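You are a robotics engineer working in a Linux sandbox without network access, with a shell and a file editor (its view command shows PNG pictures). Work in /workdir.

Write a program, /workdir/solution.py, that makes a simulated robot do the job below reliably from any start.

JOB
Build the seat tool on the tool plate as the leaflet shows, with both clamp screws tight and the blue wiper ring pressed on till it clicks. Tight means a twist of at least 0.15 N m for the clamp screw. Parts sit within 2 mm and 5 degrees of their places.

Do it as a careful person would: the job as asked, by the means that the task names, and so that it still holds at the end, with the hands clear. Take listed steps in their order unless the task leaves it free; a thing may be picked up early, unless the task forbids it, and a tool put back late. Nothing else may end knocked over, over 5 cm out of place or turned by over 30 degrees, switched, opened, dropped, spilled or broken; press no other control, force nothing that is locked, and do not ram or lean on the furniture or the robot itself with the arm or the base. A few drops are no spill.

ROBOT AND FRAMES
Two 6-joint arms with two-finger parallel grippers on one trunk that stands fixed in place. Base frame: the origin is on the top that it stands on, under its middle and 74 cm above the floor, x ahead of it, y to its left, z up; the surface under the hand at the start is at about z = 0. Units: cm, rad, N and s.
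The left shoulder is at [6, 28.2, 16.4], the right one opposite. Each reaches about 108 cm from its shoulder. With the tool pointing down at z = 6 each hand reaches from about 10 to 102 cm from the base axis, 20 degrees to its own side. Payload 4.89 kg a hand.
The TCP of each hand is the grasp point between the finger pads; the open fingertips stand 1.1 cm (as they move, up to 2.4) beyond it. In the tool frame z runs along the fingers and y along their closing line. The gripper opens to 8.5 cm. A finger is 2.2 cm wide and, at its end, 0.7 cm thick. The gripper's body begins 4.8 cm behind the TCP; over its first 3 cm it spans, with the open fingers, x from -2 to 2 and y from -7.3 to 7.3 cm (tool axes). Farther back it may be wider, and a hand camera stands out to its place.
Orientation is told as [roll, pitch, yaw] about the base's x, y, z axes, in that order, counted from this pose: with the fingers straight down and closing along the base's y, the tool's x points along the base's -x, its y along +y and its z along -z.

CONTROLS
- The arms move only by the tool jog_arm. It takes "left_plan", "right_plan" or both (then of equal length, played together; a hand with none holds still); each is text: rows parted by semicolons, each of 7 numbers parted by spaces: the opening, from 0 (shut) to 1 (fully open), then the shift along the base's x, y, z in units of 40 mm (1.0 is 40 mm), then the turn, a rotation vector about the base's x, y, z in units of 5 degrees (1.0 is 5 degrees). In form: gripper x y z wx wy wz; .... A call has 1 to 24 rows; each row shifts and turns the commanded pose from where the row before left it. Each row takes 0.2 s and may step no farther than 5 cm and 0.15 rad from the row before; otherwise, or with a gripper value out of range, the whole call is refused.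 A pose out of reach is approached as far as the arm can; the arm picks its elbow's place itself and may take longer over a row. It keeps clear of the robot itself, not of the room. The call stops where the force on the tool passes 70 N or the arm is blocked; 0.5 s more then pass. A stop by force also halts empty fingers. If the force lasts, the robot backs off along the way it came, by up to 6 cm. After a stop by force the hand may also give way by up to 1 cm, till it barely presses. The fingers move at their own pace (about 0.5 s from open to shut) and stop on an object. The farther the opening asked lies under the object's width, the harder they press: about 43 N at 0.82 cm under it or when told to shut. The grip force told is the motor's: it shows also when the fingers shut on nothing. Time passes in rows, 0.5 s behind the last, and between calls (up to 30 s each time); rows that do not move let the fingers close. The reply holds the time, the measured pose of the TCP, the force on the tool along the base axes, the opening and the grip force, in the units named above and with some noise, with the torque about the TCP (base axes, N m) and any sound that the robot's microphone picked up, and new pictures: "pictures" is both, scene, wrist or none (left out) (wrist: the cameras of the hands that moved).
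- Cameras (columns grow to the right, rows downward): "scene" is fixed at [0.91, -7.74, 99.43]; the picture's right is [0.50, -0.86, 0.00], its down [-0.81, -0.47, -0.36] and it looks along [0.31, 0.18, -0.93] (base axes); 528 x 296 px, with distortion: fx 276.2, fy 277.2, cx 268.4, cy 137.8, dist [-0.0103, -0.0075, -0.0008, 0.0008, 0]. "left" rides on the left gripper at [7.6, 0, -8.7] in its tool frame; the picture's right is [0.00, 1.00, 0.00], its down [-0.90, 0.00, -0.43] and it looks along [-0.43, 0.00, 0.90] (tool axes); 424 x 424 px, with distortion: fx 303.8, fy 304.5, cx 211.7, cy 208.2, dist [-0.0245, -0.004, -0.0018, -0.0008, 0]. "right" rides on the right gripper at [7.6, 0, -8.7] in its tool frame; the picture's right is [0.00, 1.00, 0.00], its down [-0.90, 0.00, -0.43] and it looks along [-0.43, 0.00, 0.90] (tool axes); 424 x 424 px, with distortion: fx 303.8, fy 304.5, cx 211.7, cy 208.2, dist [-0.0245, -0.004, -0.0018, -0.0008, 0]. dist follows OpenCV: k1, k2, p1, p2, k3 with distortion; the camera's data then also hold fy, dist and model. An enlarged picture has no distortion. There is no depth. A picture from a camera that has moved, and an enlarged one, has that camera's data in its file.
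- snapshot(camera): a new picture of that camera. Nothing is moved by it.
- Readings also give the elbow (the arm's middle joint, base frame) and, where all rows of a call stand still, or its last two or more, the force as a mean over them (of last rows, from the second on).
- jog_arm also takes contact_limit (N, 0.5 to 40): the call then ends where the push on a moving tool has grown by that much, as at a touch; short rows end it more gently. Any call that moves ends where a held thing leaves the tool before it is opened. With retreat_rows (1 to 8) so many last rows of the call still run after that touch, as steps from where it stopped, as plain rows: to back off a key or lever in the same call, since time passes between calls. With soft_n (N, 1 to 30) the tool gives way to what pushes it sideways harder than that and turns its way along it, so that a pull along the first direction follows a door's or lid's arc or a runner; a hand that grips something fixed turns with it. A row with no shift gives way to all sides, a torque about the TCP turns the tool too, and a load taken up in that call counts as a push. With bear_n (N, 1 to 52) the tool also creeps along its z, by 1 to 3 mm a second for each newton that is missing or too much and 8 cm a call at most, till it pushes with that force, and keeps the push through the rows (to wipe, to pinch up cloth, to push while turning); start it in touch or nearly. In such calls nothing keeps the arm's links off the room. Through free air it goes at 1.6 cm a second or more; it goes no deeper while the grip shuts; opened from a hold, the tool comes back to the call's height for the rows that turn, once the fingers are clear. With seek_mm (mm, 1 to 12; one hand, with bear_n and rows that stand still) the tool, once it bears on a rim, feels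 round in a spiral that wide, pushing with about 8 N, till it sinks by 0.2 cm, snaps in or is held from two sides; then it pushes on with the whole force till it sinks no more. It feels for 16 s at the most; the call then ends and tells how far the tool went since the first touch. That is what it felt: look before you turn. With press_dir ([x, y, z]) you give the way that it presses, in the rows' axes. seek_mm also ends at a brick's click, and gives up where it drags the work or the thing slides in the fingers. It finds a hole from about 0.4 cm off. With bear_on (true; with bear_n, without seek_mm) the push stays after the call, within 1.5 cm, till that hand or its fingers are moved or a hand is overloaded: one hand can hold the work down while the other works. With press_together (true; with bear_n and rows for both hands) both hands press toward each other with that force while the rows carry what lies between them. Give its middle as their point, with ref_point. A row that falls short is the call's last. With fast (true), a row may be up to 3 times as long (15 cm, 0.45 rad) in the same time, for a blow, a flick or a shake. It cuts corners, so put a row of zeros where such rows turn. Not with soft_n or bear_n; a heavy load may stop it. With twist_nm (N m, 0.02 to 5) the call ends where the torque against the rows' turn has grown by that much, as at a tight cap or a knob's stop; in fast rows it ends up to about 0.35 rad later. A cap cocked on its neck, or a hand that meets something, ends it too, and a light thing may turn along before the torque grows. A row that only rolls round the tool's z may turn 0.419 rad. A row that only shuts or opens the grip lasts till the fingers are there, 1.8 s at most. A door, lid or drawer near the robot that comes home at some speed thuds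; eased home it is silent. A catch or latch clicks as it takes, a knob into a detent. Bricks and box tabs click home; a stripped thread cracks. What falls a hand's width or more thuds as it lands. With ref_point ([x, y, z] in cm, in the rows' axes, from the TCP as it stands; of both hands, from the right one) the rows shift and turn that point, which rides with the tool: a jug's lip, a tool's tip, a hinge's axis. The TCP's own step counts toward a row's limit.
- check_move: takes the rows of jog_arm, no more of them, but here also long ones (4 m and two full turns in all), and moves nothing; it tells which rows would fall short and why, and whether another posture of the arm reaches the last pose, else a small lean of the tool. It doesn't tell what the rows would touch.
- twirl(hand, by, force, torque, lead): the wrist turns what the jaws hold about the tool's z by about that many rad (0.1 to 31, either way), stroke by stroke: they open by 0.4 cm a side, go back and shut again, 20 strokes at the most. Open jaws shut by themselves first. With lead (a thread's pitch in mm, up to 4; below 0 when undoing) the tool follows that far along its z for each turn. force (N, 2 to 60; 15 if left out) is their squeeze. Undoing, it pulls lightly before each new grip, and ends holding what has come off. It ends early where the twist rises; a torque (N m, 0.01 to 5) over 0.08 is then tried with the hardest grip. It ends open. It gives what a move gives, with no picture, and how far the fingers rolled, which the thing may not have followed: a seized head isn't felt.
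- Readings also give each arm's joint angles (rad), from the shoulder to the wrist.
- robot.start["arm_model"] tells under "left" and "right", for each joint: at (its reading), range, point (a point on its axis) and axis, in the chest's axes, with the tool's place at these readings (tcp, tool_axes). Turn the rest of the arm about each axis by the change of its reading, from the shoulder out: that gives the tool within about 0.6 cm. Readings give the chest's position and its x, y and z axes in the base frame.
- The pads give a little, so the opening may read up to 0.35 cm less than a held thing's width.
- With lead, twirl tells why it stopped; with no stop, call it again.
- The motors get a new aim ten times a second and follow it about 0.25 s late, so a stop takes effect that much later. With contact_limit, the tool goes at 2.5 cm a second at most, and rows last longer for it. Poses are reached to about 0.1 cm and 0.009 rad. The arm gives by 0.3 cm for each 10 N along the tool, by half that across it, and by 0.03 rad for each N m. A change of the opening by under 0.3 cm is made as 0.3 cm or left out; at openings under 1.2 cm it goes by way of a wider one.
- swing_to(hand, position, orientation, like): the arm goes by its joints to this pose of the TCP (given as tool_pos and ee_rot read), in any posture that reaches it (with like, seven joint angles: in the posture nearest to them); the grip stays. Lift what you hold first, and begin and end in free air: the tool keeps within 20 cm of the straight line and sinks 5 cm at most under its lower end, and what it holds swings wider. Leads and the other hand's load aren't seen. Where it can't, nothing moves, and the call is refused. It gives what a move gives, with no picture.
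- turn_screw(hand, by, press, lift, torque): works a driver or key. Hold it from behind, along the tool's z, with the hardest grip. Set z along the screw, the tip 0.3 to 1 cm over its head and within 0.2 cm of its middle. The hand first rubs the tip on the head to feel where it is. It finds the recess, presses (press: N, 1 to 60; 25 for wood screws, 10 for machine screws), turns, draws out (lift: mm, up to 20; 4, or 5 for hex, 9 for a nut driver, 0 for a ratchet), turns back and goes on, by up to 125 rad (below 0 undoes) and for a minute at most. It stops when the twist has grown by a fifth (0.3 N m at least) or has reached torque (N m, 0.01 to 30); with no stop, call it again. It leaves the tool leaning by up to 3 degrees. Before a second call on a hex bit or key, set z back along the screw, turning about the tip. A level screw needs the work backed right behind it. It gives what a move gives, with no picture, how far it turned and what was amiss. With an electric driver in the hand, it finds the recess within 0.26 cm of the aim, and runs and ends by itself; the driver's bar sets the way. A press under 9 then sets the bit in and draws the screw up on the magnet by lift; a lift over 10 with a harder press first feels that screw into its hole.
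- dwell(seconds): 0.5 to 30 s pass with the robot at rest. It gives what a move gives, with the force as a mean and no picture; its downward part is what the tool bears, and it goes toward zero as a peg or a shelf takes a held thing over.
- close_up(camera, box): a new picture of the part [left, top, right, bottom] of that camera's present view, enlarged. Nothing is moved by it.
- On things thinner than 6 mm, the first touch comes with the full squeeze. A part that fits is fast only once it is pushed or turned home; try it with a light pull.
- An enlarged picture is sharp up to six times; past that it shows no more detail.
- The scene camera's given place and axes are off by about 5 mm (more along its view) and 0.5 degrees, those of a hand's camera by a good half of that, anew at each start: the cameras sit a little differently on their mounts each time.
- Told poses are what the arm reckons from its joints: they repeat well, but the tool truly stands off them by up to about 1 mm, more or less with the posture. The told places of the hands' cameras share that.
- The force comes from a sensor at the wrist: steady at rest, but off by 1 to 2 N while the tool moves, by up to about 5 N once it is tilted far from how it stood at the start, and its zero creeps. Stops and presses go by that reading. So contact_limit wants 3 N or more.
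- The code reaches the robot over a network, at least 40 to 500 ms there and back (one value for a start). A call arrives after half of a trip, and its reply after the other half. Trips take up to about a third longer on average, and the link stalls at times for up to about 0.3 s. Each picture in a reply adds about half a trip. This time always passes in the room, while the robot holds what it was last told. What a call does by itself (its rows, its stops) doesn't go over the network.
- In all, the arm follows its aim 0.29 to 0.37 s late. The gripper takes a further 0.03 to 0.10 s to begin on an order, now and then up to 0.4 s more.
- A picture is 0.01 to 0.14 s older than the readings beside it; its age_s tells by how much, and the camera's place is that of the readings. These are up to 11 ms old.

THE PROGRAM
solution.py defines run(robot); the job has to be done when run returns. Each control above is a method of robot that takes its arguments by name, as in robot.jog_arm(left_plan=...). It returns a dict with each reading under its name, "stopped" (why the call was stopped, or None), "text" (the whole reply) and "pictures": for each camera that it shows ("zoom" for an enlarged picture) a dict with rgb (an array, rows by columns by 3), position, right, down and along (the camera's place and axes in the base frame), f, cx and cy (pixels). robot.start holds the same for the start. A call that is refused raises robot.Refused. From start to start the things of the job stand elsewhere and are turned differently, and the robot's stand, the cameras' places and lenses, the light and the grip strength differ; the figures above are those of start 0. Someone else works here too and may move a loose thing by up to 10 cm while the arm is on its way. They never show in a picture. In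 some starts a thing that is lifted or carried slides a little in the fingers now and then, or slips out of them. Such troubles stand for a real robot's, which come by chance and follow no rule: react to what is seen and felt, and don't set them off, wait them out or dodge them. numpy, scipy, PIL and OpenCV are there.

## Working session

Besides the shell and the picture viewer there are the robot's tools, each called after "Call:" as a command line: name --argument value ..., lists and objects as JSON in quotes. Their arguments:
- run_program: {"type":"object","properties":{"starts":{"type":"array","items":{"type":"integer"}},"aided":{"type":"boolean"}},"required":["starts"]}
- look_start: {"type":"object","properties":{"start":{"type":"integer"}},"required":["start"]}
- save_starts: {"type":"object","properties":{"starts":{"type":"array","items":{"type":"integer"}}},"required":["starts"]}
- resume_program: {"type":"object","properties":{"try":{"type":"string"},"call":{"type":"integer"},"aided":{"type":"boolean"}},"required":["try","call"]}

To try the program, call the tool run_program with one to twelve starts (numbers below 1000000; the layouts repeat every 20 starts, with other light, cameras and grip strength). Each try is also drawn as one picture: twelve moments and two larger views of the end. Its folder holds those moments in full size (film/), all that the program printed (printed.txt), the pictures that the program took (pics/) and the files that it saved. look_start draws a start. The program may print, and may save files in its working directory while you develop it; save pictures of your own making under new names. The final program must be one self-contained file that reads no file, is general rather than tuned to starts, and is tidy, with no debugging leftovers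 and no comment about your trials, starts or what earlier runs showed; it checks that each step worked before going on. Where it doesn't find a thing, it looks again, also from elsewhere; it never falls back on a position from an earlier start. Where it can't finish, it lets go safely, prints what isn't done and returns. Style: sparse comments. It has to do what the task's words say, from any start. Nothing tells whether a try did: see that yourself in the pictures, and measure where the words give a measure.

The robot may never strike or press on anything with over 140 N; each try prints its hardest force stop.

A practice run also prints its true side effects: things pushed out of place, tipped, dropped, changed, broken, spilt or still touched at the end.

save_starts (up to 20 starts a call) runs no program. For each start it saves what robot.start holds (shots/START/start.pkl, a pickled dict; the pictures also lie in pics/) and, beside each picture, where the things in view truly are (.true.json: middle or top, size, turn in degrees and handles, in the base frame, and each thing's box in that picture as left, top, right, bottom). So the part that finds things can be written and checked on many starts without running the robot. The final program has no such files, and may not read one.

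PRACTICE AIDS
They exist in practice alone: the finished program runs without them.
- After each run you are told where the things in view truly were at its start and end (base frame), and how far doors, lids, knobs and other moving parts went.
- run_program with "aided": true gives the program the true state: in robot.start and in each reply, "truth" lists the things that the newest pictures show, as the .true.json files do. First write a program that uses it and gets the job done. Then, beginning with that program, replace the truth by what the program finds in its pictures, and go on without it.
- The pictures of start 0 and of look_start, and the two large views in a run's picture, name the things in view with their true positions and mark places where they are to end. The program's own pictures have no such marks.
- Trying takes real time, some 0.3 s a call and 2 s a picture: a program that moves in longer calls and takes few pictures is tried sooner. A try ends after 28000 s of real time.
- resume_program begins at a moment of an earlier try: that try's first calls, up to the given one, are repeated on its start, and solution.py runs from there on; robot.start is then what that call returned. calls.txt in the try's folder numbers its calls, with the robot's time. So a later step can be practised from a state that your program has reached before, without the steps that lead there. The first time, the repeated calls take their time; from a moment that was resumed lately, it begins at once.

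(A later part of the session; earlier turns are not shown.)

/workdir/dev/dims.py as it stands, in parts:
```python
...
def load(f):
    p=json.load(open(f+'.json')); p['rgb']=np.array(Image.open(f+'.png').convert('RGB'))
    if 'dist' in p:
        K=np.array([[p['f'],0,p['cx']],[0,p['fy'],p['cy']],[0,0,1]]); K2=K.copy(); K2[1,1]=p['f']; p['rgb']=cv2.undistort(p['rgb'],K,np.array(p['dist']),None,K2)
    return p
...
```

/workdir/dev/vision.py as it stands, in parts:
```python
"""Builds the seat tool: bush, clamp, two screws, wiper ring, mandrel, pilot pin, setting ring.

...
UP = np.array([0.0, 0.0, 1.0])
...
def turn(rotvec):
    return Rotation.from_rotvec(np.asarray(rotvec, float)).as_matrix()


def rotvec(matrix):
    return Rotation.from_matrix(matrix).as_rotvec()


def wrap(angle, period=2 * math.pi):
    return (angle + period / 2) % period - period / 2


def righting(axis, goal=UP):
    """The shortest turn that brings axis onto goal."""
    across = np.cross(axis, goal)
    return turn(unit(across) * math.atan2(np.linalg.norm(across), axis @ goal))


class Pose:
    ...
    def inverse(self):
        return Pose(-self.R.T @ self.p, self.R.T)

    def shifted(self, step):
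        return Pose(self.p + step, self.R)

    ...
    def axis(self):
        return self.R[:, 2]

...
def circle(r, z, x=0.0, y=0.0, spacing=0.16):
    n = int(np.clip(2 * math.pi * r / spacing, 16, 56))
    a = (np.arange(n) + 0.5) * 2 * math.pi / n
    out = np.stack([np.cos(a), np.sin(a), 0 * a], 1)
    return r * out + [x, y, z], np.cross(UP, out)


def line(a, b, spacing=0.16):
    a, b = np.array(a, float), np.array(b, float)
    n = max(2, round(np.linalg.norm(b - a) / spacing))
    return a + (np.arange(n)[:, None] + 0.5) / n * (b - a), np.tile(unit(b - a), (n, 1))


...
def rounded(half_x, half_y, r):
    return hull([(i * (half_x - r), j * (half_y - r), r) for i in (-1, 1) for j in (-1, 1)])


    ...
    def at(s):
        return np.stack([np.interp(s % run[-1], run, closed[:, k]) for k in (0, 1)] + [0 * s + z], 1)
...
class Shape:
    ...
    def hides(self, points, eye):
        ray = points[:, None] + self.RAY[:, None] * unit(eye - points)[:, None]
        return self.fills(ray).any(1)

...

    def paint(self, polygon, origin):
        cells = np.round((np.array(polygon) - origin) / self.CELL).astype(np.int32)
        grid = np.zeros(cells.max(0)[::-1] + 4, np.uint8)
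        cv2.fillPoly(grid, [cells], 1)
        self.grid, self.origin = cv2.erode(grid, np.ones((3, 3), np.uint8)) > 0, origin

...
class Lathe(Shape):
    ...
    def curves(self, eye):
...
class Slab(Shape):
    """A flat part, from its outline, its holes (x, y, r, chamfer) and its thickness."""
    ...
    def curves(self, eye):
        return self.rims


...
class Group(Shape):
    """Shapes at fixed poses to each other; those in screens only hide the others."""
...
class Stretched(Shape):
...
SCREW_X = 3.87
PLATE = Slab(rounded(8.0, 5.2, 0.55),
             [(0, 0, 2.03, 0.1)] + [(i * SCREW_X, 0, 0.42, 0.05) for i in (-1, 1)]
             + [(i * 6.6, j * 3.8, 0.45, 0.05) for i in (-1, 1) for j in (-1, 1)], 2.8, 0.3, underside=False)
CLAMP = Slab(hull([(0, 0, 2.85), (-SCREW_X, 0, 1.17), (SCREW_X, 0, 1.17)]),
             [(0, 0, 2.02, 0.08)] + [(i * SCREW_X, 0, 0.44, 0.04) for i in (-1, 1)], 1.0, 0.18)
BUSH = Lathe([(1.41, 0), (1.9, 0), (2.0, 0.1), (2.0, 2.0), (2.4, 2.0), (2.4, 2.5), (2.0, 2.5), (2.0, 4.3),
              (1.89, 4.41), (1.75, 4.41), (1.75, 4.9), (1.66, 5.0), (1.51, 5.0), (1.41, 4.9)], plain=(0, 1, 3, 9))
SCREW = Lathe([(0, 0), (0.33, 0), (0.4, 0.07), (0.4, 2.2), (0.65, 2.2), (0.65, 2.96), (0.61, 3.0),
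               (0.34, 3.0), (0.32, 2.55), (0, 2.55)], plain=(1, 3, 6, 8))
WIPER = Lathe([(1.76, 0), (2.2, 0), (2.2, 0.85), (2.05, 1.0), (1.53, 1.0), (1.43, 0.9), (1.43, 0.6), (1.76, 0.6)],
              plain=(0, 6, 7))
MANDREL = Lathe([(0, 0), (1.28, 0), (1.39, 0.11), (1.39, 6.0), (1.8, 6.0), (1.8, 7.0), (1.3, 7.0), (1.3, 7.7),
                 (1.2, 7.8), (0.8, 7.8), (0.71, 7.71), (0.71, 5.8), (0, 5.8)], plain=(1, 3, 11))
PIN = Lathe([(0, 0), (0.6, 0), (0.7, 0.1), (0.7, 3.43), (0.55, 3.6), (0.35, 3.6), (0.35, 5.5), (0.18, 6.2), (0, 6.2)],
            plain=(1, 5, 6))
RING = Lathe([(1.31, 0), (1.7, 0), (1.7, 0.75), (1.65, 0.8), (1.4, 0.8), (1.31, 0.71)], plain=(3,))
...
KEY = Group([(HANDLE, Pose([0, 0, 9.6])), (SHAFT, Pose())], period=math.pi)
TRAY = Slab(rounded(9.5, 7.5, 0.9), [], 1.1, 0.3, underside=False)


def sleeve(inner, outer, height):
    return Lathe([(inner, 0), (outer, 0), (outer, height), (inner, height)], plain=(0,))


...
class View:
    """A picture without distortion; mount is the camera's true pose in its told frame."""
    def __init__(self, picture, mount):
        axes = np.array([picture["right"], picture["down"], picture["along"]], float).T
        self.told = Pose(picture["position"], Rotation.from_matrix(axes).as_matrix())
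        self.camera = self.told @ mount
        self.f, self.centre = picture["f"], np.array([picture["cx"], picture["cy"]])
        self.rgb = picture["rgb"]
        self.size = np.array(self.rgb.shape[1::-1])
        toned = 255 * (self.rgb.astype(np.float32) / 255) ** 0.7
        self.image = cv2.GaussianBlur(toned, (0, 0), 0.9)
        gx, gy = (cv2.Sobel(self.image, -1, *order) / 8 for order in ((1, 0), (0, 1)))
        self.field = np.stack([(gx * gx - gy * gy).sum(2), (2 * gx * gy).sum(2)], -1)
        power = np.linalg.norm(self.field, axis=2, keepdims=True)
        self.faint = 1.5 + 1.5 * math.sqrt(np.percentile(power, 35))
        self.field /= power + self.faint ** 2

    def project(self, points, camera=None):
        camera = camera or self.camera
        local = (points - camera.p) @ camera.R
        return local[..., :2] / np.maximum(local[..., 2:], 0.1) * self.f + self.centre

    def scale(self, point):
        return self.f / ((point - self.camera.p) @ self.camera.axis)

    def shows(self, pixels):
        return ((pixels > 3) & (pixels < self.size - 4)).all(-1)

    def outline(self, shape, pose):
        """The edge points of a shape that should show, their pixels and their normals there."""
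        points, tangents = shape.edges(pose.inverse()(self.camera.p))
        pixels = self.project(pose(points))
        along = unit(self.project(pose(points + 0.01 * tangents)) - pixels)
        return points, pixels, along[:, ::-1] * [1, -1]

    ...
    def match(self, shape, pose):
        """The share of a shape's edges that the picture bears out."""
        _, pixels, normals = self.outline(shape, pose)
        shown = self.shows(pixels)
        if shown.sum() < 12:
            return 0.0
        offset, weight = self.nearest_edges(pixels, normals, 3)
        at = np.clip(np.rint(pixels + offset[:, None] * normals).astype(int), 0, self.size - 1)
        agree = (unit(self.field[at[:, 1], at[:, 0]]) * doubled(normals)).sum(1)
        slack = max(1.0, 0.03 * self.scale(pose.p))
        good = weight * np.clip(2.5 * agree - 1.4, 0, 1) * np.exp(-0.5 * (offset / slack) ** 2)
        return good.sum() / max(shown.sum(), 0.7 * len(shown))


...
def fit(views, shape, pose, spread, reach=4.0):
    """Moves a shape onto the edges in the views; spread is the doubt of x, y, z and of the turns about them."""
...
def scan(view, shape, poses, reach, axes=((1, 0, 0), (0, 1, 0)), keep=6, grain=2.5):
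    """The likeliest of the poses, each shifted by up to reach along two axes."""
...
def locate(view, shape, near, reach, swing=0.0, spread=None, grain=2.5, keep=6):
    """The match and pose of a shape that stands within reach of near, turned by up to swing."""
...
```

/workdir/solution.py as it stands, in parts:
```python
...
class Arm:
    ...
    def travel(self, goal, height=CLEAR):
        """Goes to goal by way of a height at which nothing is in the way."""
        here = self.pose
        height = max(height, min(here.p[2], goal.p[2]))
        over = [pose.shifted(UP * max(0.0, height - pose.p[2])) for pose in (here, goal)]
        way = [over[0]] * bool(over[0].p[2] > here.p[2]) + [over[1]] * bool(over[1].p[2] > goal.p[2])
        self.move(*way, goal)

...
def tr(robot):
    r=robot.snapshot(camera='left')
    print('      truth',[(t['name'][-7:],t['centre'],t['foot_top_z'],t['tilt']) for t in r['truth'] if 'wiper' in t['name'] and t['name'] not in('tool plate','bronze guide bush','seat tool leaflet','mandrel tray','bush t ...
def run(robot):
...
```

View /workdir/runs/022_start0/film/11_475s.png

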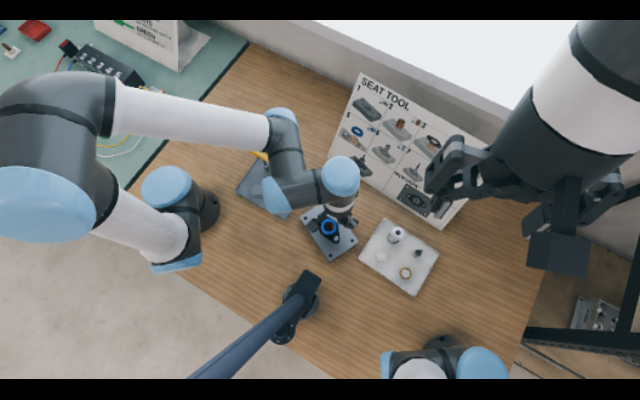

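```bash
cd /workdir; python - <<'EOF'
v=open('dev/vision.py').read()
v=v.replace('''TRAY = Slab(rounded(9.5, 7.5, 0.9), [], 1.1, 0.3, underside=False)
''','''TRAY = Group([(Slab(rounded(9.5, 7.5, 0.9), [], 0.0, 0.3, underside=False), Pose([0, 0, 1.1]))])
''')
v=v.replace('''        self.field /= power + self.faint ** 2

''','''        self.field /= power + self.faint ** 2
        self.free = np.zeros(self.rgb.shape[:2], np.uint8)
        self.free[4:-4, 4:-4] = 1

    def cover(self, points):
        """Leaves out the part of the picture that a body with these corners hides."""
        rim = cv2.convexHull(np.clip(self.project(points), -9999, 9999).astype(np.int32))
        cv2.fillConvexPoly(self.free, rim, 0)
        self.field *= self.free[..., None]

''')
v=v.replace('''        return ((pixels > 3) & (pixels < self.size - 4)).all(-1)
''','''        at = np.clip(pixels, 0, self.size - 1).astype(int)
        return self.free[at[:, 1], at[:, 0]] > 0
''')
v=v.replace("max(shown.sum(), 0.7 * len(shown))","max(shown.sum(), 0.5 * len(shown))")
v=v.replace('''    def paint(self, polygon, origin):''','''    def corners(self):
        return np.concatenate([self.curves(np.array(eye, float))[0] for eye in ((99, 0, 9), (0, 99, 9))])

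    def paint(self, polygon, origin):''')
open('dev/vision.py','w').write(v)
EOF
cat > dev/motion.py <<'EOF'


# ---------------------------------------------------------------- arms

class Trouble(Exception):
    """A step that did not work."""


OPEN = 8.5
STILL = [(np.zeros(3), np.zeros(3))]


def fingertip(gap):
    """How far the fingertips stand beyond the TCP at this opening."""
    return 1.1 + math.sqrt(5.75 ** 2 - (3.7 - (OPEN - gap) / 2) ** 2) - 4.4


def aimed(yaw, pitch=0.0):
    return Rotation.from_euler("yz", [pitch, yaw]).as_matrix()


def finger_boxes(gap):
    """Pads, links and knuckles as boxes (low corner, high corner) in the hand's frame."""
    y, z = gap / 2, -fingertip(gap)
    boxes = np.array([[(-1.1, y, z), (1.1, y + 0.75, z + 3.8)],
                      [(-1.0, y + 0.7, z + 1.5), (1.0, y + 1.8, z + 4.0)],
                      [(-1.5, y + 0.7, z + 4.0), (1.5, y + 2.6, 4.8)]])
    return np.concatenate([boxes, np.sort(boxes * [1, -1, 1], axis=1)])


def hand_boxes(gap):
    y = 5.2 + gap / 4
    return np.concatenate([finger_boxes(gap), [[(-2, -y, 4.8), (2, y, 8)], [(-4, -4.5, 7.8), (4, 4.5, 30)],
                                               [(-10.5, -2.5, 6.5), (0, 2.5, 12)]]])


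def box_corners(box):
    return np.array([[box[i, 0], box[j, 1], box[k, 2]] for i, j, k in np.ndindex(2, 2, 2)])


def room(hand, boxes, points):
    """The least distance from the points to the boxes, which ride with the hand."""
    local = hand.inverse()(points)[:, None]
    return np.linalg.norm(np.maximum(np.maximum(boxes[:, 0] - local, local - boxes[:, 1]), 0), axis=2).min()


class Arm:
    """One arm. Its pose is unturned with the fingers down, closing along y, the camera towards -x."""

    def __init__(self, robot, side):
        self.robot, self.side = robot, side
        self.sign = 1 if side == "left" else -1
        self.base = np.array(robot.start["arm_model"][side]["point"][0][:2])
        self.reply, self.opening, self.sounds = robot.start, OPEN, []
        self.lens = robot.start["pictures"][side]
        self.mount = Pose()
        self.rig = self.pose.inverse() @ View(self.lens, self.mount).told
        self.load, self.grip = None, None

    def reading(self, name):
        return self.reply[f"{self.side}_{name}"]

    @property
    def pose(self):
        return Pose(self.reading("tool_pos"), Rotation.from_euler("xyz", self.reading("ee_rot")).as_matrix())

    @property
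    def gap(self):
        return self.reading("finger_gap")

    @property
    def force(self):
        return np.array(self.reading("wrist_force"))

    def facing(self, point):
        """The yaw at which the wrist is in the middle of its range, with the hand over point."""
        out = np.asarray(point)[:2] - self.base
        return math.atan2(out[1], out[0]) + self.sign * math.asin(min(1.0, 13.3 / np.linalg.norm(out)))

    def plan(self, rows):
        return {f"{self.side}_plan": ";".join(
            " ".join(f"{v:.5f}" for v in (self.opening / OPEN, *shift / 4, *np.degrees(spin) / 5))
            for shift, spin in rows)}

    def between(self, start, goal, step, spin):
        """Poses from start to goal that turn the way that the wrist has room for."""
        yaws = [self.facing(pose.p) + wrap(pose.yaw - self.facing(pose.p)) for pose in (start, goal)]
        first, last = (turn(-UP * pose.yaw) @ pose.R for pose in (start, goal))
        lean = rotvec(last @ first.T)
        angle = abs(yaws[1] - yaws[0]) + np.linalg.norm(lean)
        n = max(1, math.ceil(np.linalg.norm(goal.p - start.p) / step), math.ceil(angle / spin))
        return [Pose(start.p + t * (goal.p - start.p),
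                     turn(UP * (yaws[0] + t * (yaws[1] - yaws[0]))) @ turn(t * lean) @ first)
                for t in np.linspace(0, 1, n + 1)]

    def rows(self, goals, step, spin=0.14):
        legs = [self.between(a, b, step, spin) for a, b in zip([self.pose] + goals, goals)]
        return [(b.p - a.p, rotvec(b.R @ a.R.T)) for leg in legs for a, b in zip(leg, leg[1:])]

    def jog(self, rows, **options):
        """Plays the rows and tells whether all of them ran."""
        for first in range(0, len(rows), 24):
            self.reply = self.robot.jog_arm(**self.plan(rows[first:first + 24]), **options)
            self.sounds += [line for line in self.reply["text"].split("\n") if line.startswith("heard")]
            if self.reply["stopped"] or "out of reach" in self.reply["text"]:
                return False
        return True

    def grip_gave(self):
        """Whether the last call ended only because the squeeze fell off."""
        if "left the tool" not in (self.reply["stopped"] or ""):
            return False
        self.jog(STILL)
        self.check_load()
        return True

    def check_load(self):
        if self.load and not self.load.held_at(self.gap, self.reading("grasp_force")):
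            raise Trouble(f"the {self.load.name} is not in the fingers")

    def way(self, goal, height):
        """Up to height, across, and down to goal."""
        over = [pose.shifted(UP * max(0.0, height - pose.p[2])) for pose in (self.pose, goal)]
        return [pose for pose, end in zip(over, (self.pose, goal)) if pose.p[2] > end.p[2]] + [goal]

    def move(self, goal, height=0.0, step=3.0):
        for _ in range(4):
            if self.jog(self.rows(self.way(goal, height), step) + STILL):
                return self.check_load()
            if not self.grip_gave():
                break
        raise Trouble(f"the {self.side} arm could not move as planned")

    def settle(self, goal, point=(0, 0, 0), within=0.035):
        """Brings the hand to goal as nearly as the joints allow, judged at a point that rides with it."""
        for _ in range(5):
            off = goal(point) - self.pose(point)
            if np.linalg.norm(off * [1, 1, 0.4]) < within and abs(wrap(goal.yaw - self.pose.yaw)) < 0.006:
                break
            self.move(goal)

    def feel(self, goal, limit, step=0.5):
        """Moves gently towards goal and tells whether it got there without a touch."""
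        for _ in range(4):
            if self.jog(self.rows([goal], step), contact_limit=limit):
                return True
            if not self.grip_gave():
                break
        return False

    def can(self, rows):
        return len(rows) <= 24 and "every row is in reach" in self.robot.check_move(**self.plan(rows))["text"]

    def reaches(self, *goals):
        return self.can(self.rows(list(goals), 15.0, 0.8))

    def fingers(self, opening):
        self.opening = min(OPEN, opening)
        self.jog(STILL * 2)

    def look(self, point, half, past_load=True):
        """An enlarged picture of what lies within half of point."""
        hand = self.pose
        local = (hand @ self.rig @ self.mount).inverse()(point)
        size = self.lens["rgb"].shape[0]
        side = int(np.clip(2 * half * self.lens["f"] / local[2], size / 6, size))
        middle = local[:2] / local[2] * self.lens["f"] + [self.lens["cx"], self.lens["cy"]]
        left, top = (int(np.clip(v - side / 2, 0, size - side)) for v in middle)
        reply = self.robot.close_up(camera=self.side, box=[left, top, left + side, top + side])
        view = View(reply["pictures"]["zoom"], self.mount)
        for box in finger_boxes(self.gap - 0.1):
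            view.cover(hand(box_corners(box)))
        if self.load and past_load:
            view.cover((hand @ self.grip)(self.load.shape.corners()))
        return view

    def rise(self, height=40.0):
        self.move(self.pose.shifted(UP * max(0.0, height - self.pose.p[2])))

    def stand_by(self):
        if self.pose.p[2] > 50:
            self.move(Pose([30, self.sign * 22, 60], yaw=-0.3 * self.sign))
        self.move(Pose([36, self.sign * 25, 40], yaw=-0.5 * self.sign), 40)

    def park(self):
        """Folds the arm up high, its shoulder turned away from the trays."""
        self.move(Pose([30, self.sign * 22, 60], yaw=-0.3 * self.sign))
        self.move(Pose([17, self.sign * 17, 66], aimed(-0.3 * self.sign, 0.2)))


def over(point, yaw, height, ahead):
    """The hand's pose at a height, that far ahead of point; at 7.6 the camera is right over it."""
    R = aimed(yaw)
    return Pose(np.r_[point[:2], height] + ahead * R[:, 0], R)


def calibrate(sightings):
    """The camera's mount and the plate's pose, from the plate as seen from several sides."""
    marks = np.array([[x, y, PLATE.height] for x in (-7, 0, 7) for y in (-4.5, 4.5)])
    seen = [view.project(pose(marks)) for view, pose in sightings]
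    first = sightings[0][1]

    def solved(x):
        return Pose(x[:3], turn(x[3:6])), Pose(x[6:9], yaw=x[9])

    def misses(x):
        mount, plate = solved(x)
        off = [(view.project(plate(marks), view.told @ mount) - pixels).ravel() / view.scale(plate.p)
               for (view, _), pixels in zip(sightings, seen)]
        return np.concatenate([np.concatenate(off) / 0.03, x[:3] / 0.4, x[3:6] / 0.008, x[8:9] / 0.04])
    result = least_squares(misses, np.r_[np.zeros(6), first.p[:2], 0, first.yaw], x_scale="jac")
    return (*solved(result.x), 0.03 * abs(result.fun[:-7]).max())
EOF
cat > dev/job.py <<'EOF'


# ---------------------------------------------------------------- things

class Thing:
    """Something in the room; its place is told in the frame of what it stands on."""

    def __init__(self, name, shape, place, base=None):
        self.name, self.shape, self.place, self.base = name, shape, place, base
        self.known = base is not None

    @property
    def pose(self):
        return self.base.pose @ self.place if self.base else self.place

    def put(self, pose, base=None):
        self.place, self.base, self.known = base.pose.inverse() @ pose if base else pose, base, True


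class Part(Thing):
    """It is held by its width with the fingertips at tips over its foot. Its foot ends at seat on the plate,
    and may first meet something at mouth over that."""

    def __init__(self, name, shape, tray, home, width, tips, seat, mouth, push):
        super().__init__(name, shape, Pose(home), tray)
        self.tray, self.home, self.seat = tray, self.place, Pose(seat)
        self.width, self.tips, self.mouth, self.push = width, tips, mouth, push
        self.soft = shape is WIPER
        self.done = False

    def held_at(self, gap, force):
        return force > 0.5 if self.soft else force > 10 and abs(gap - self.width) < 0.3

    def held_shape(self, gap):
        return Stretched(self.shape, [1, gap / self.width, 1]) if self.soft else self.shape


LEAD = 0.125 / (2 * math.pi)
SEATED = 2.14
TWIST = 0.22
SQUASHED = 3.15


def roll(angle, step=0.41):
    n = math.ceil(abs(angle) / step)
    return [(np.zeros(3), UP * angle / n)] * n


class Job:
    def __init__(self, robot):
        self.left, self.right = Arm(robot, "left"), Arm(robot, "right")
        self.arm = None
        self.plate = Thing("tool plate", PLATE, Pose([26, 0, 0]))
        dark, light = Thing("bush tray", TRAY, Pose([26, 21, 0])), Thing("mandrel tray", TRAY, Pose([26, -21, 0]))
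        self.bush = Part("guide bush", BUSH, dark, (5.2, 3.6, 0.5), 4.0, 2.7, (0, 0, 0.8), 2.0, 12)
        self.clamp = Part("oval clamp", CLAMP, dark, (-2.8, -3.4, 1.3), 5.7, 0.0, (0, 0, 3.3), 2.5, 12)
        self.screws = [Part("clamp screw", SCREW, dark, (5.2, y, 0.5), 1.25, 2.22, (x, 0, 2.77), 1.55, 6)
                       for x, y in ((SCREW_X, -1.2), (-SCREW_X, -4.8))]
        self.wiper = Part("wiper ring", WIPER, light, (-4, -3.4, 0.5), 4.28, 0.1, (0, 0, 5.18), 0.62, 3)
        self.mandrel = Part("seat mandrel", MANDREL, light, (-4, 3.4, 0.5), 3.52, 5.9, (0, 0, 0.6), 5.6, 12)
        self.pin = Part("pilot pin", PIN, light, (4, 3.4, 0.5), 0.7, 3.7, (0, 0, 6.4), 2.0, 6)
        self.ring = Part("setting ring", RING, light, (4, -3.4, 1.2), 3.32, 0.15, (0, 0, 7.58), 5.05, 8)
        self.parts = [self.bush, self.clamp, *self.screws, self.wiper, self.mandrel, self.pin, self.ring]
        holders = [(dark, -4.4, 4.0, 0.45, 0.8, 4.2), (dark, 5.2, -1.2, 0.53, 0.8, 1.63),
                   (dark, 5.2, -4.8, 0.53, 0.8, 1.63), (dark, -2.8, -3.4, 0, 1.78, 1.5),
                   (light, -4, 3.4, 1.53, 1.8, 1.4), (light, 4, 3.4, 0.84, 1.1, 1.4),
                   (light, 4, -3.4, 0, 1.13, 1.1), (light, -4, -3.4, 0, 1.34, 1.0)]
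        self.things = [self.plate, dark, light, *self.parts, Thing("hex key", KEY, Pose([-4.4, 4.0, 0.5]), dark)]
        self.things += [Thing("holder", sleeve(*size), Pose([x, y, 0.5]), tray) for tray, x, y, *size in holders]
        self.tight = False

    def standing(self, but=None):
        return [thing for thing in self.things if thing.known and (thing.base or thing).known
                and thing not in (but, self.arm.load)]

    def obstacles(self, but=None):
        return np.concatenate([thing.pose(thing.shape.corners()) for thing in self.standing(but)] + [[[0, 0, 0]]])

    def laden(self, base):
        """The shape of a tray or the plate with what stands on it."""
        on_it = [thing for thing in self.things if thing.base is base and thing is not self.arm.load]
        return Group([(base.shape, Pose())] + [(thing.shape, thing.place) for thing in on_it],
                     period=math.pi if base is self.plate else 2 * math.pi)

    def among(self, part, pose):
        """The shape of a part at pose, as far as its neighbours leave it in sight."""
        near = [thing for thing in self.standing(part)
                if np.linalg.norm((thing.pose.p - pose.p)[:2]) < thing.shape.radius + part.shape.radius + 4]
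        return Group([(part.shape, Pose())], [(thing.shape, pose.inverse() @ thing.pose) for thing in near],
                     part.shape.period)

    # ------------------------------------------------------------ getting about

    def boxes(self):
        arm = self.arm
        boxes = hand_boxes(arm.opening if arm.load is None else arm.gap)
        if arm.load:
            corners = arm.grip(arm.load.shape.corners())
            boxes = np.concatenate([boxes, [[corners.min(0), corners.max(0)]]])
        return boxes

    def travel(self, goal):
        """Goes to goal by way of a height at which nothing is in the way."""
        arm, points, boxes = self.arm, self.obstacles(), self.boxes()
        height = min(arm.pose.p[2], goal.p[2])
        while height < 30:
            ends = [pose.shifted(UP * max(0.0, height - pose.p[2])) for pose in (arm.pose, goal)]
            if all(room(pose, boxes, points) > 1.2 for pose in arm.between(*ends, 1.5, 0.2)):
                break
            height += 1.0
        arm.move(goal, height)

    def first_in_reach(self, poses):
        for pose in poses:
            if self.arm.reaches(*self.arm.way(pose, 20)):
                return pose
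        raise Trouble(f"the {self.arm.side} arm cannot reach the place")

    def yaws(self, first=None):
        first = -1.5 * self.arm.sign if first is None else first
        return first + self.arm.sign * 0.35 * np.array([0, -1, 1, -2, 2, 3, 4, -3, 5, -4, 6, 7])

    def hover(self, point, height, ahead, yaw=None):
        self.travel(self.first_in_reach(over(point, yaw, height, ahead) for yaw in self.yaws(yaw)))

    # ------------------------------------------------------------ looking

    def search(self, base, reach):
        """Finds a tray or the plate anywhere within reach of where it is thought to be."""
        arm, shape = self.arm, self.laden(base)
        for yaw, ahead in ((1.5, -4), (0.6, -4), (2.4, -4), (1.0, 4)):
            self.hover(base.pose.p, 36, ahead, -yaw * arm.sign)
            view = arm.look(base.pose.p, 0.8 * reach + shape.radius)
            match, pose = locate(view, shape, base.pose, reach, math.pi, [0.5, 0.5, 0.2, 0, 0, 0.1], 3.0, 10)
            if match > 0.4:
                return base.put(Pose(pose.p * [1, 1, 0], pose.R))
        raise Trouble(f"the {base.name} is not to be seen")

    def take_over(self, arm):
        """Parks the other arm, and learns from the plate how this arm's camera sits."""
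        other = self.left if arm is self.right else self.right
        other.stand_by()
        if arm.pose.p[2] < 50:
            arm.stand_by()
        other.park()
        arm.stand_by()
        self.arm = arm
        for _ in range(3):
            self.search(self.plate, 15)
            if self.learn_mount():
                return
        raise Trouble("the views of the plate do not agree")

    def learn_mount(self):
        arm, middle, sightings = self.arm, self.plate.pose([0, 0, PLATE.height]), []
        shape = self.among(self.plate, self.plate.pose)
        for swing, pitch, offset in ((1.1, 0, (0, 0, 18)), (0, 0, (4, 4, 24)), (0, 0.4, (4, 0, 16)),
                                     (-1.1, 0, (0, 0, 18))):
            yaws = self.yaws(arm.facing(middle) - swing * arm.sign)
            self.travel(self.first_in_reach(Pose(middle + aimed(yaw) @ offset, aimed(yaw, pitch)) for yaw in yaws))
            view = arm.look(middle, 9.5)
            match, pose = locate(view, shape, self.plate.pose, 1.5, 0.06, [0.5, 0.5, 0.5, 0.01, 0.01, 0.05])
            if match < 0.4:
                return False
            sightings.append((view, fit([view], shape, pose, [1, 1, 1, 0.05, 0.05, 0.05])))
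        mount, pose, error = calibrate(sightings)
        if error < 0.12:
            arm.mount = mount
            self.plate.put(pose)
        return error < 0.12

    def sight(self, part, near, reach, spread=None):
        """The match and pose of a part within reach of near, from where the hand is."""
        shape = part.shape
        view = self.arm.look(near([0, 0, shape.height / 2]), max(shape.radius, shape.height / 2) + 0.7 * reach + 0.3)
        return locate(view, self.among(part, near), near, reach, 0.1 * reach, spread)

    def check_plate(self, point, height, yaw=None):
        """Looks down on a point of the plate, and finds the plate anew if it has been moved."""
        for _ in range(3):
            self.hover(self.plate.pose(point), height, 6, yaw)
            view = self.arm.look(self.plate.pose(point), 7)
            match, pose = locate(view, self.laden(self.plate), self.plate.pose, 0.8, 0.04, [0.3, 0.3, 0.01, 0, 0, 0.03])
            if match > 0.45:
                return self.plate.put(pose)
            self.search(self.plate, 13)
        raise Trouble("the plate is not to be seen")

    def check_grip(self):
        """Measures how the part sits in the fingers, where it may have slid."""
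        arm, hand = self.arm, self.arm.pose
        shape, near = arm.load.held_shape(arm.gap), hand @ arm.grip
        view = arm.look(near([0, 0, shape.height / 2]), max(shape.radius, shape.height / 2) + 1.0, past_load=False)
        spin = 0.04 * bool(shape.period)
        firm = best_fit(view, shape, [near], [0.1, 0.1, 0.03, 0.01, 0.01, spin], 6.0)
        slid = best_fit(view, shape, scan(view, shape, [near], 1.0, hand.R.T[[0, 2]]), [0.3, 0.3, 0.3, 0.06, 0.06, spin])
        match, pose = slid if slid[0] > firm[0] + 0.06 else firm
        if match < 0.3:
            raise Trouble(f"the {arm.load.name} is not to be seen in the fingers")
        arm.grip = hand.inverse() @ pose

    # ------------------------------------------------------------ taking

    def find(self, part):
        """Brings the camera over a part and measures where it stands."""
        for attempt in range(3):
            if attempt or not part.tray.known:
                self.search(part.tray, 13)
            self.hover(part.pose.p, 17, 3, -self.arm.sign * (1.5, 1.5, 0.6)[attempt])
            match, pose = self.sight(part, part.pose, 1.2)
            if match > 0.42:
                return part.put(pose, part.base)
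        raise Trouble(f"the {part.name} is not to be seen")

    def grasp_pose(self, part, R):
        lean = 1.1 * math.sqrt(max(0.0, 1 - R[2, 2] ** 2))
        return Pose(part.pose([0, 0, part.tips + lean]) + R[:, 2] * fingertip(part.width), R)

    def choose_grasp(self, part):
        """The hand's turn for a part that leaves most room to its neighbours."""
        if part is self.clamp:
            yaws = [part.pose.yaw + half + off for half in (0, math.pi) for off in (-0.21, 0, 0.21)]
        else:
            yaws = np.arange(0, 2 * math.pi, 0.2)
        boxes, points = hand_boxes(part.width + 0.9), self.obstacles(part)
        points = points[points[:, 2] > part.pose.p[2] + part.tips - 0.1]
        points = np.concatenate([points[np.linalg.norm((points - part.pose.p)[:, :2], axis=1) > part.width / 2], [[0, 0, 0]]])
        options = []
        for yaw in yaws:
            for pitch in (0, -0.3, 0.3) if part is self.clamp else (0,):
                pose = self.grasp_pose(part, aimed(yaw, pitch))
                free = min(room(pose.shifted(UP * z), boxes, points) for z in (0, 2, 4))
                options.append((0.25 * abs(wrap(yaw + 1.5 * self.arm.sign)) + abs(pitch) - min(free, 1.3), pose))
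        return self.first_in_reach(pose for _, pose in sorted(options, key=lambda option: option[0])).R

    def take(self, part):
        arm = self.arm
        arm.fingers(OPEN)
        self.find(part)
        R = self.choose_grasp(part)
        arm.opening = part.width + 0.9
        self.travel(self.grasp_pose(part, R).shifted(UP * (part.shape.height - part.tips + 1.3)))
        match, pose = self.sight(part, part.pose, 0.5)
        if match < 0.35:
            raise Trouble(f"the {part.name} is no longer where it was")
        part.put(pose, part.base)
        goal = self.grasp_pose(part, R)
        if not arm.feel(goal, 8) and arm.pose.p[2] > goal.p[2] + 0.25:
            raise Trouble(f"something is in the way of the {part.name}")
        arm.settle(goal)
        arm.fingers(SQUASHED if part.soft else 0)
        arm.load, arm.grip = part, arm.pose.inverse() @ part.pose
        if part.shape.period == 0:
            arm.grip.R = righting(UP, arm.grip.axis)
        arm.check_load()
        if part.soft:
            # The ring gives as it leaves its boss, and the fingers need time to follow.
            arm.move(goal.shifted(UP * 1.3), step=0.1)
        if not arm.feel(goal.shifted(UP * 2.5), 15):
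            raise Trouble(f"the {part.name} does not come off its holder")
        arm.check_load()

    # ------------------------------------------------------------ fitting

    def hand_for(self, part, yaw, height):
        """The hand's pose that holds the part upright at a height over its seat, turned to yaw."""
        return Pose((self.plate.pose @ part.seat)([0, 0, height]), yaw=yaw) @ self.arm.grip.inverse()

    def seat_yaw(self, part):
        """The part's yaw on the plate, as a turn from the plate's own."""
        arm, plate = self.arm, self.plate.pose
        if part is self.clamp or part in self.screws:
            facing = arm.facing(plate.p) - 0.3 * arm.sign
            yaws = sorted(plate.yaw + np.array([0, math.pi]), key=lambda yaw: abs(wrap(yaw - arm.grip.yaw - facing)))
        else:
            yaws = self.yaws()
        for yaw in yaws:
            if arm.reaches(*arm.way(self.hand_for(part, yaw, 0), 20)):
                return yaw - plate.yaw
        raise Trouble(f"the seat of the {part.name} is out of reach")

    def offer(self, part):
        """Carries the part to just over its seat, and tells its yaw there."""
        arm = self.arm
        above = self.hand_for(part, self.plate.pose.yaw + self.seat_yaw(part), part.mouth + 2.5)
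        self.check_plate(part.seat.p, above.p[2], above.yaw)
        self.check_grip()
        yaw = self.plate.pose.yaw + self.seat_yaw(part)
        self.travel(self.hand_for(part, yaw, part.mouth + 1.3))
        self.check_grip()
        arm.settle(self.hand_for(part, yaw, part.mouth + 0.3), arm.grip.p)
        return yaw

    def short_by(self, part):
        return (self.arm.pose @ self.arm.grip).p[2] - (self.plate.pose @ part.seat).p[2]

    def insert(self, part):
        arm = self.arm
        for _ in range(3):
            yaw = self.offer(part)
            arm.feel(self.hand_for(part, yaw, -0.4), part.push, 0.3)
            if self.short_by(part) > 0.4:
                arm.jog(STILL * 3, bear_n=part.push + 2, seek_mm=4, press_dir=[0, 0, -1])
                arm.feel(arm.pose.shifted(-UP * (self.short_by(part) + 0.4)), part.push, 0.3)
            if self.short_by(part) < 0.4:
                return self.release(part)
            arm.feel(arm.pose.shifted(UP * (part.mouth + 1.3 - self.short_by(part))), 20)
        raise Trouble(f"the {part.name} does not go in")

    def release(self, part, clear=0.9):
        arm = self.arm
        part.put(Pose((self.plate.pose @ part.seat).p, yaw=(arm.pose @ arm.grip).yaw), self.plate)
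        arm.load = None
        arm.fingers(part.width + clear)
        arm.move(arm.pose.shifted(UP * (part.shape.height - part.tips + 1.3)))

    def seated(self, part):
        """Whether the camera sees the part at its seat."""
        seat = Pose((self.plate.pose @ part.seat).p, part.pose.R)
        self.arm.opening = OPEN
        self.hover(seat.p, max(11, seat.p[2] + part.shape.height + 4), 1, self.arm.pose.yaw)
        match, pose = self.sight(part, seat, 0.3, [0.04, 0.04, 0.3, 0.02, 0.02, 0.05 * bool(part.shape.period)])
        return match > 0.4 and np.linalg.norm(pose.p - seat.p) < 0.18 and pose.tilt < 0.06

    def press_wiper(self):
        """Lets the squashed ring spring back over the bush's neck, and presses it home."""
        arm, part = self.arm, self.wiper
        yaw = self.offer(part)
        arm.feel(self.hand_for(part, yaw, part.mouth), part.push, 0.1)
        arm.sounds = []
        for opening in (3.7, 4.2):
            arm.fingers(opening)
        self.release(part)
        arm.fingers(2.8)
        goal = Pose(part.pose([0, 0, WIPER.height + fingertip(2.8)]), arm.pose.R)
        arm.settle(goal.shifted(UP * 0.9))
        arm.feel(goal.shifted(-UP * 1.4), 38, 0.1)
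        arm.move(goal.shifted(UP * 1.5))
        if not any("snap" in sound or "click" in sound for sound in arm.sounds):
            raise Trouble("the wiper ring has not clicked")

    def install(self, part):
        self.take(part)
        if part.soft:
            self.press_wiper()
        else:
            self.insert(part)
        if not self.seated(part):
            raise Trouble(f"the {part.name} is not at its seat")
        part.done = True

    # ------------------------------------------------------------ screws

    def measure_screws(self):
        """Looks at the screws from the side, and tells how high their feet stand."""
        arm, plate = self.arm, self.plate.pose
        arm.opening = OPEN
        side = arm.facing(plate.p) + wrap(plate.yaw + math.pi / 2 - arm.facing(plate.p), math.pi)
        self.hover(plate.p, 11, 2, side)
        match, pose = locate(arm.look(plate([0, 0, 4]), 7), self.laden(self.plate), plate, 0.5, 0.03,
                             [0.2, 0.2, 0.01, 0, 0, 0.03])
        if match < 0.4:
            raise Trouble("the plate is no longer where it was")
        self.plate.put(pose)
        for screw in self.screws:
            near = pose @ Pose(np.r_[screw.seat.p[:2], 2.45])
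            guesses = [near.shifted(UP * z) for z in np.arange(-0.4, 0.41, 0.1)]
            match, seen = best_fit(arm.look(near([0, 0, 2.5]), 1.5), self.among(screw, near), guesses,
                                   [0.015, 0.015, 0.2, 0, 0, 0])
            if match < 0.35:
                raise Trouble("a clamp screw is not to be seen in its hole")
            screw.put(seen, self.plate)
        return np.array([screw.place.p[2] for screw in self.screws])

    def reach_screw(self, screw, span):
        """Sets the fingers round a screw's head, and tells how far they can turn it from there."""
        arm = self.arm
        arm.opening = 1.65
        point = screw.pose([0, 0, 2.4 + fingertip(1.25)])
        facing = arm.facing(point)
        for span in span * np.array([1, 0.75, 0.5]):
            for slide in np.array([0, 1, -1]) * (2.7 - span / 2):
                goal = Pose(point, yaw=facing + slide + span / 2)
                if arm.can(arm.rows(arm.way(goal, 12), 15.0, 0.8) + roll(-span, 0.7)):
                    self.travel(goal.shifted(UP * 2))
                    arm.settle(goal.shifted(UP * 1.0))
                    if not arm.feel(goal, 5):
                        raise Trouble("the fingers do not go round a screw's head")
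                    arm.settle(goal)
                    return goal, span
        raise Trouble("a clamp screw is out of reach")

    def turn_screw(self, screw, angle, span, step):
        """Turns a screw in, stroke by stroke, and tells whether its twist rose before that angle was done."""
        arm = self.arm
        goal, span = self.reach_screw(screw, min(span, angle))
        while True:
            stroke = min(span, angle)
            angle -= stroke
            arm.opening = 0
            arm.jog(STILL + roll(-stroke, step) + STILL, twist_nm=TWIST)
            tight = "torque grew" in (arm.reply["stopped"] or "")
            arm.opening = 1.65
            if arm.reply["stopped"] or angle < 0.2:
                break
            goal = goal.shifted(-UP * LEAD * stroke)
            arm.jog(STILL + roll(stroke) + [(goal.p - arm.pose.p, np.zeros(3))] + STILL)
        arm.fingers(1.65)
        arm.move(arm.pose.shifted(UP * 2), step=1.0)
        return tight

    def tighten(self):
        """Runs both screws down evenly, since one alone would cock the clamp, and then tightens them in turn."""
        heights = self.measure_screws()
        for _ in range(3):
            for screw, height in zip(self.screws, heights):
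                if height > SEATED + 0.08:
                    self.turn_screw(screw, (height - SEATED - 0.04) / LEAD, 5.4, 0.41)
            heights = self.measure_screws()
            if heights.max() < SEATED + 0.1:
                break
        else:
            raise Trouble("the clamp screws do not run down")
        order = [self.screws[i] for i in np.argsort(-heights)]
        for screw in order + order[:1]:
            if not self.turn_screw(screw, 10, 2.5, 0.12):
                raise Trouble("a clamp screw does not come tight")
        if abs(self.measure_screws() - SEATED).max() > 0.15:
            raise Trouble("the clamp screws are not evenly down")
        self.tight = True

    # ------------------------------------------------------------ the whole

    def build(self):
        self.left.rise()
        self.right.rise()
        self.take_over(self.right)
        for part in self.parts[:4]:
            self.install(part)
        self.tighten()
        self.take_over(self.left)
        for part in self.parts[4:]:
            self.install(part)
        self.arm.rise(25)


def run(robot):
    job = Job(robot)
    try:
        job.build()
    except Trouble as trouble:
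        print("Not done:", trouble)
EOF
cat > dev/debug.py <<'EOF'


# ================= practice only
import sys, time, pickle, os, functools
_N=[0]; _VERB=[1]; _T={}; _SPY=[None]; _OV=[1]
def fmt(p): return '[%.2f %.2f %.2f y%.1f t%.1f]'%(*p.p,math.degrees(p.yaw),math.degrees(p.tilt))
def _f(x):
    if isinstance(x,Pose): return fmt(x)
    if isinstance(x,float): return '%.2f'%x
    if isinstance(x,np.ndarray): return str(np.round(x,2))
    if isinstance(x,Thing): return x.name
    if isinstance(x,Arm): return x.side
    if isinstance(x,(tuple,list)): return '('+' '.join(_f(y) for y in x)+')'
    return str(x)
def say(*a): print(*[_f(x) for x in a],flush=True)
def extra(r): return ' | '.join(l for l in r['text'].split('\n') if not l.startswith(('left_','right_','chest','time:')) and 'joints allow' not in l)
def show(view,shape,pose,tag):
    if not _OV[0]: return
    I=(255*(view.rgb/255.)**0.8).astype(np.uint8); I[view.free==0]=I[view.free==0]*.7
    if pose is not None:
        for u in view.outline(shape,pose)[1]:
            if abs(u).max()<2000: cv2.circle(I,tuple(int(v) for v in np.round(u*16)),10,(255,0,255),-1,cv2.LINE_AA,4)
    cv2.putText(I,'%d %s'%(_N[0],tag),(4,14),0,.45,(0,255,0))
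    os.makedirs('ov',exist_ok=True); cv2.imwrite('ov/%03d.png'%_N[0],I[...,::-1]); _N[0]+=1
class Spy:
    def __init__(s,r): s._r=r; s.start=r.start; s.Refused=r.Refused; s.n=0; s.t=0; s.truth=[]; _SPY[0]=s
    def __getattr__(s,name):
        def f(**k):
            r=getattr(s._r,name)(**k); s.n+=1; s.t=r.get('time',s.t)
            if r.get('truth'): s.truth=r['truth']
            if name not in('close_up','snapshot','check_move'):
                h='left' if 'left_plan' in k or k.get('hand')=='left' else 'right'
                opt={a:b for a,b in k.items() if not a.endswith('_plan') and a!='hand'}
                e=extra(r)
                if _VERB[0] and (e or r['stopped'] or (opt and _VERB[0]>1)) or 'heard' in e:
                    print('      #%d t%.0f'%(s.n,r['time']),*['%s=%s'%o for o in opt.items()],r[h+'_tool_pos'],'F',r[h+'_wrist_force'],'Mz',r[h+'_moment'][2],'gap',r[h+'_finger_gap'],r[h+'_grasp_force'],(e or r['stopped'] or '').replace('the force on the tool changed by as much as was asked','touch').split('; the commanded')[0][:300],'THUD' if 'thud' in e else '',flush=True)
            return r
        return f
def truth_near(shape,pose):
    c=pose([0,0,shape.height/2]); best=None
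    for t in _SPY[0].truth:
        d=np.array(t['centre'])-c
        if abs(t['size'][2]-shape.height)<.25 and (best is None or np.linalg.norm(d)<np.linalg.norm(best[0])): best=d,t
    return '' if best is None else 'true-est %s tilt %s'%(np.round(best[0],2),best[1]['tilt'])
_CTX=['']; _bf=best_fit
def best_fit(view,shape,guesses,spread,reach=4.0):
    t=time.process_time(); m,p=_bf(view,shape,guesses,spread,reach)
    say('    ov%d %s'%(_N[0],_CTX[-1]),'m',m,p,truth_near(shape,p)); show(view,shape,p,'%s %.2f'%(_CTX[-1],m)); return m,p
_cal=calibrate
def calibrate(s):
    r=_cal(s); say('    mount',r[0].p,rotvec(r[0].R)*1000,r[1],r[2]); return r
def _wrap(name,loud):
    g=getattr(Job,name)
    def f(self,*a,**k):
        _CTX.append(name)
        if loud: say('#%d t%.0f'%(_SPY[0].n,_SPY[0].t),name,*a); _keep(self)
        try: r=g(self,*a,**k)
        except Trouble as e:
            if not getattr(e,'told',0): e.told=1; say('  !! #%d'%_SPY[0].n,name,e)
            raise
        finally: _CTX.pop()
        if name=='check_grip': say('    grip',self.arm.grip,np.degrees(self.arm.grip.axis[:2]),self.arm.gap)
        if name in('measure_screws','turn_screw','seated'): say('   ',name,'->',r)
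        if name=='choose_grasp': say('    grasp',Pose(R=r))
        return r
    setattr(Job,name,f)
def _keep(job):
    os.makedirs('st',exist_ok=True)
    P=lambda p: None if p is None else (p.p,p.R); ix=lambda t: None if t is None else job.things.index(t)
    pickle.dump(dict(start=job.left.robot.start,things=[(P(t.place),ix(t.base),t.known,getattr(t,'done',None)) for t in job.things],tight=job.tight,arm=job.arm and job.arm.side,
        arms=[(P(a.mount),a.opening,ix(a.load),P(a.grip)) for a in(job.left,job.right)]),open('st/%d.pkl'%_SPY[0].n,'wb'))
def resumed(robot,run,call):
    import glob
    st=pickle.load(open(glob.glob(f'/workdir/runs/{run}*/st/{call}.pkl')[0],'rb')); s=Spy(robot); s.start=st['start']; job=Job(s)
    P=lambda p: None if p is None else Pose(*p); T=lambda i: None if i is None else job.things[i]
    for t,(p,b,k,d) in zip(job.things,st['things']): t.place,t.base,t.known,t.done=P(p),T(b),k,d
    s.n=call; r=s.dwell(seconds=.5); job.tight=st['tight']; job.arm=st['arm'] and getattr(job,st['arm'])
    for a,(m,o,l,g) in zip((job.left,job.right),st['arms']): a.mount,a.opening,a.load,a.grip,a.reply=P(m),o,T(l),P(g),r
    return job
for _n in dir(Job):
    if _n in 'take_over install tighten take insert press_wiper turn_screw recover set_down stand_up'.split(): _wrap(_n,1)
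    elif _n in 'search learn_mount find check_plate check_grip seated measure_screws choose_grasp offer release reach_screw hunt'.split(): _wrap(_n,0)
_run=run
def run(robot):
    _run(Spy(robot)); say('END #%d t%.0f cpu %.0f'%(_SPY[0].n,_SPY[0].t,time.process_time()))
EOF
cat > dev/mk.sh <<'EOF'
#!/bin/sh
# usage: mk.sh [extra files]   (practice build);  mk.sh final
cd /workdir/dev
if [ "$1" = final ]; then cat vision.py motion.py job.py > ../solution.py; else cat vision.py motion.py job.py debug.py "$@" > ../solution.py; fi
python -m py_compile ../solution.py && rm -rf ../__pycache__
EOF
chmod +x dev/mk.sh
cat > dev/s1.py <<'EOF'
def run(robot):
    job=Job(Spy(robot)); t0=time.time()
    job.left.rise(); job.right.rise(); job.take_over(job.right)
    job.search(job.bush.tray,13); job.search(job.wiper.tray,13)
    say('END',_SPY[0].n,_SPY[0].t,time.process_time(),t0%10000,time.time()%10000)
EOF
dev/mk.sh s1.py
```

```text
(no output)
```

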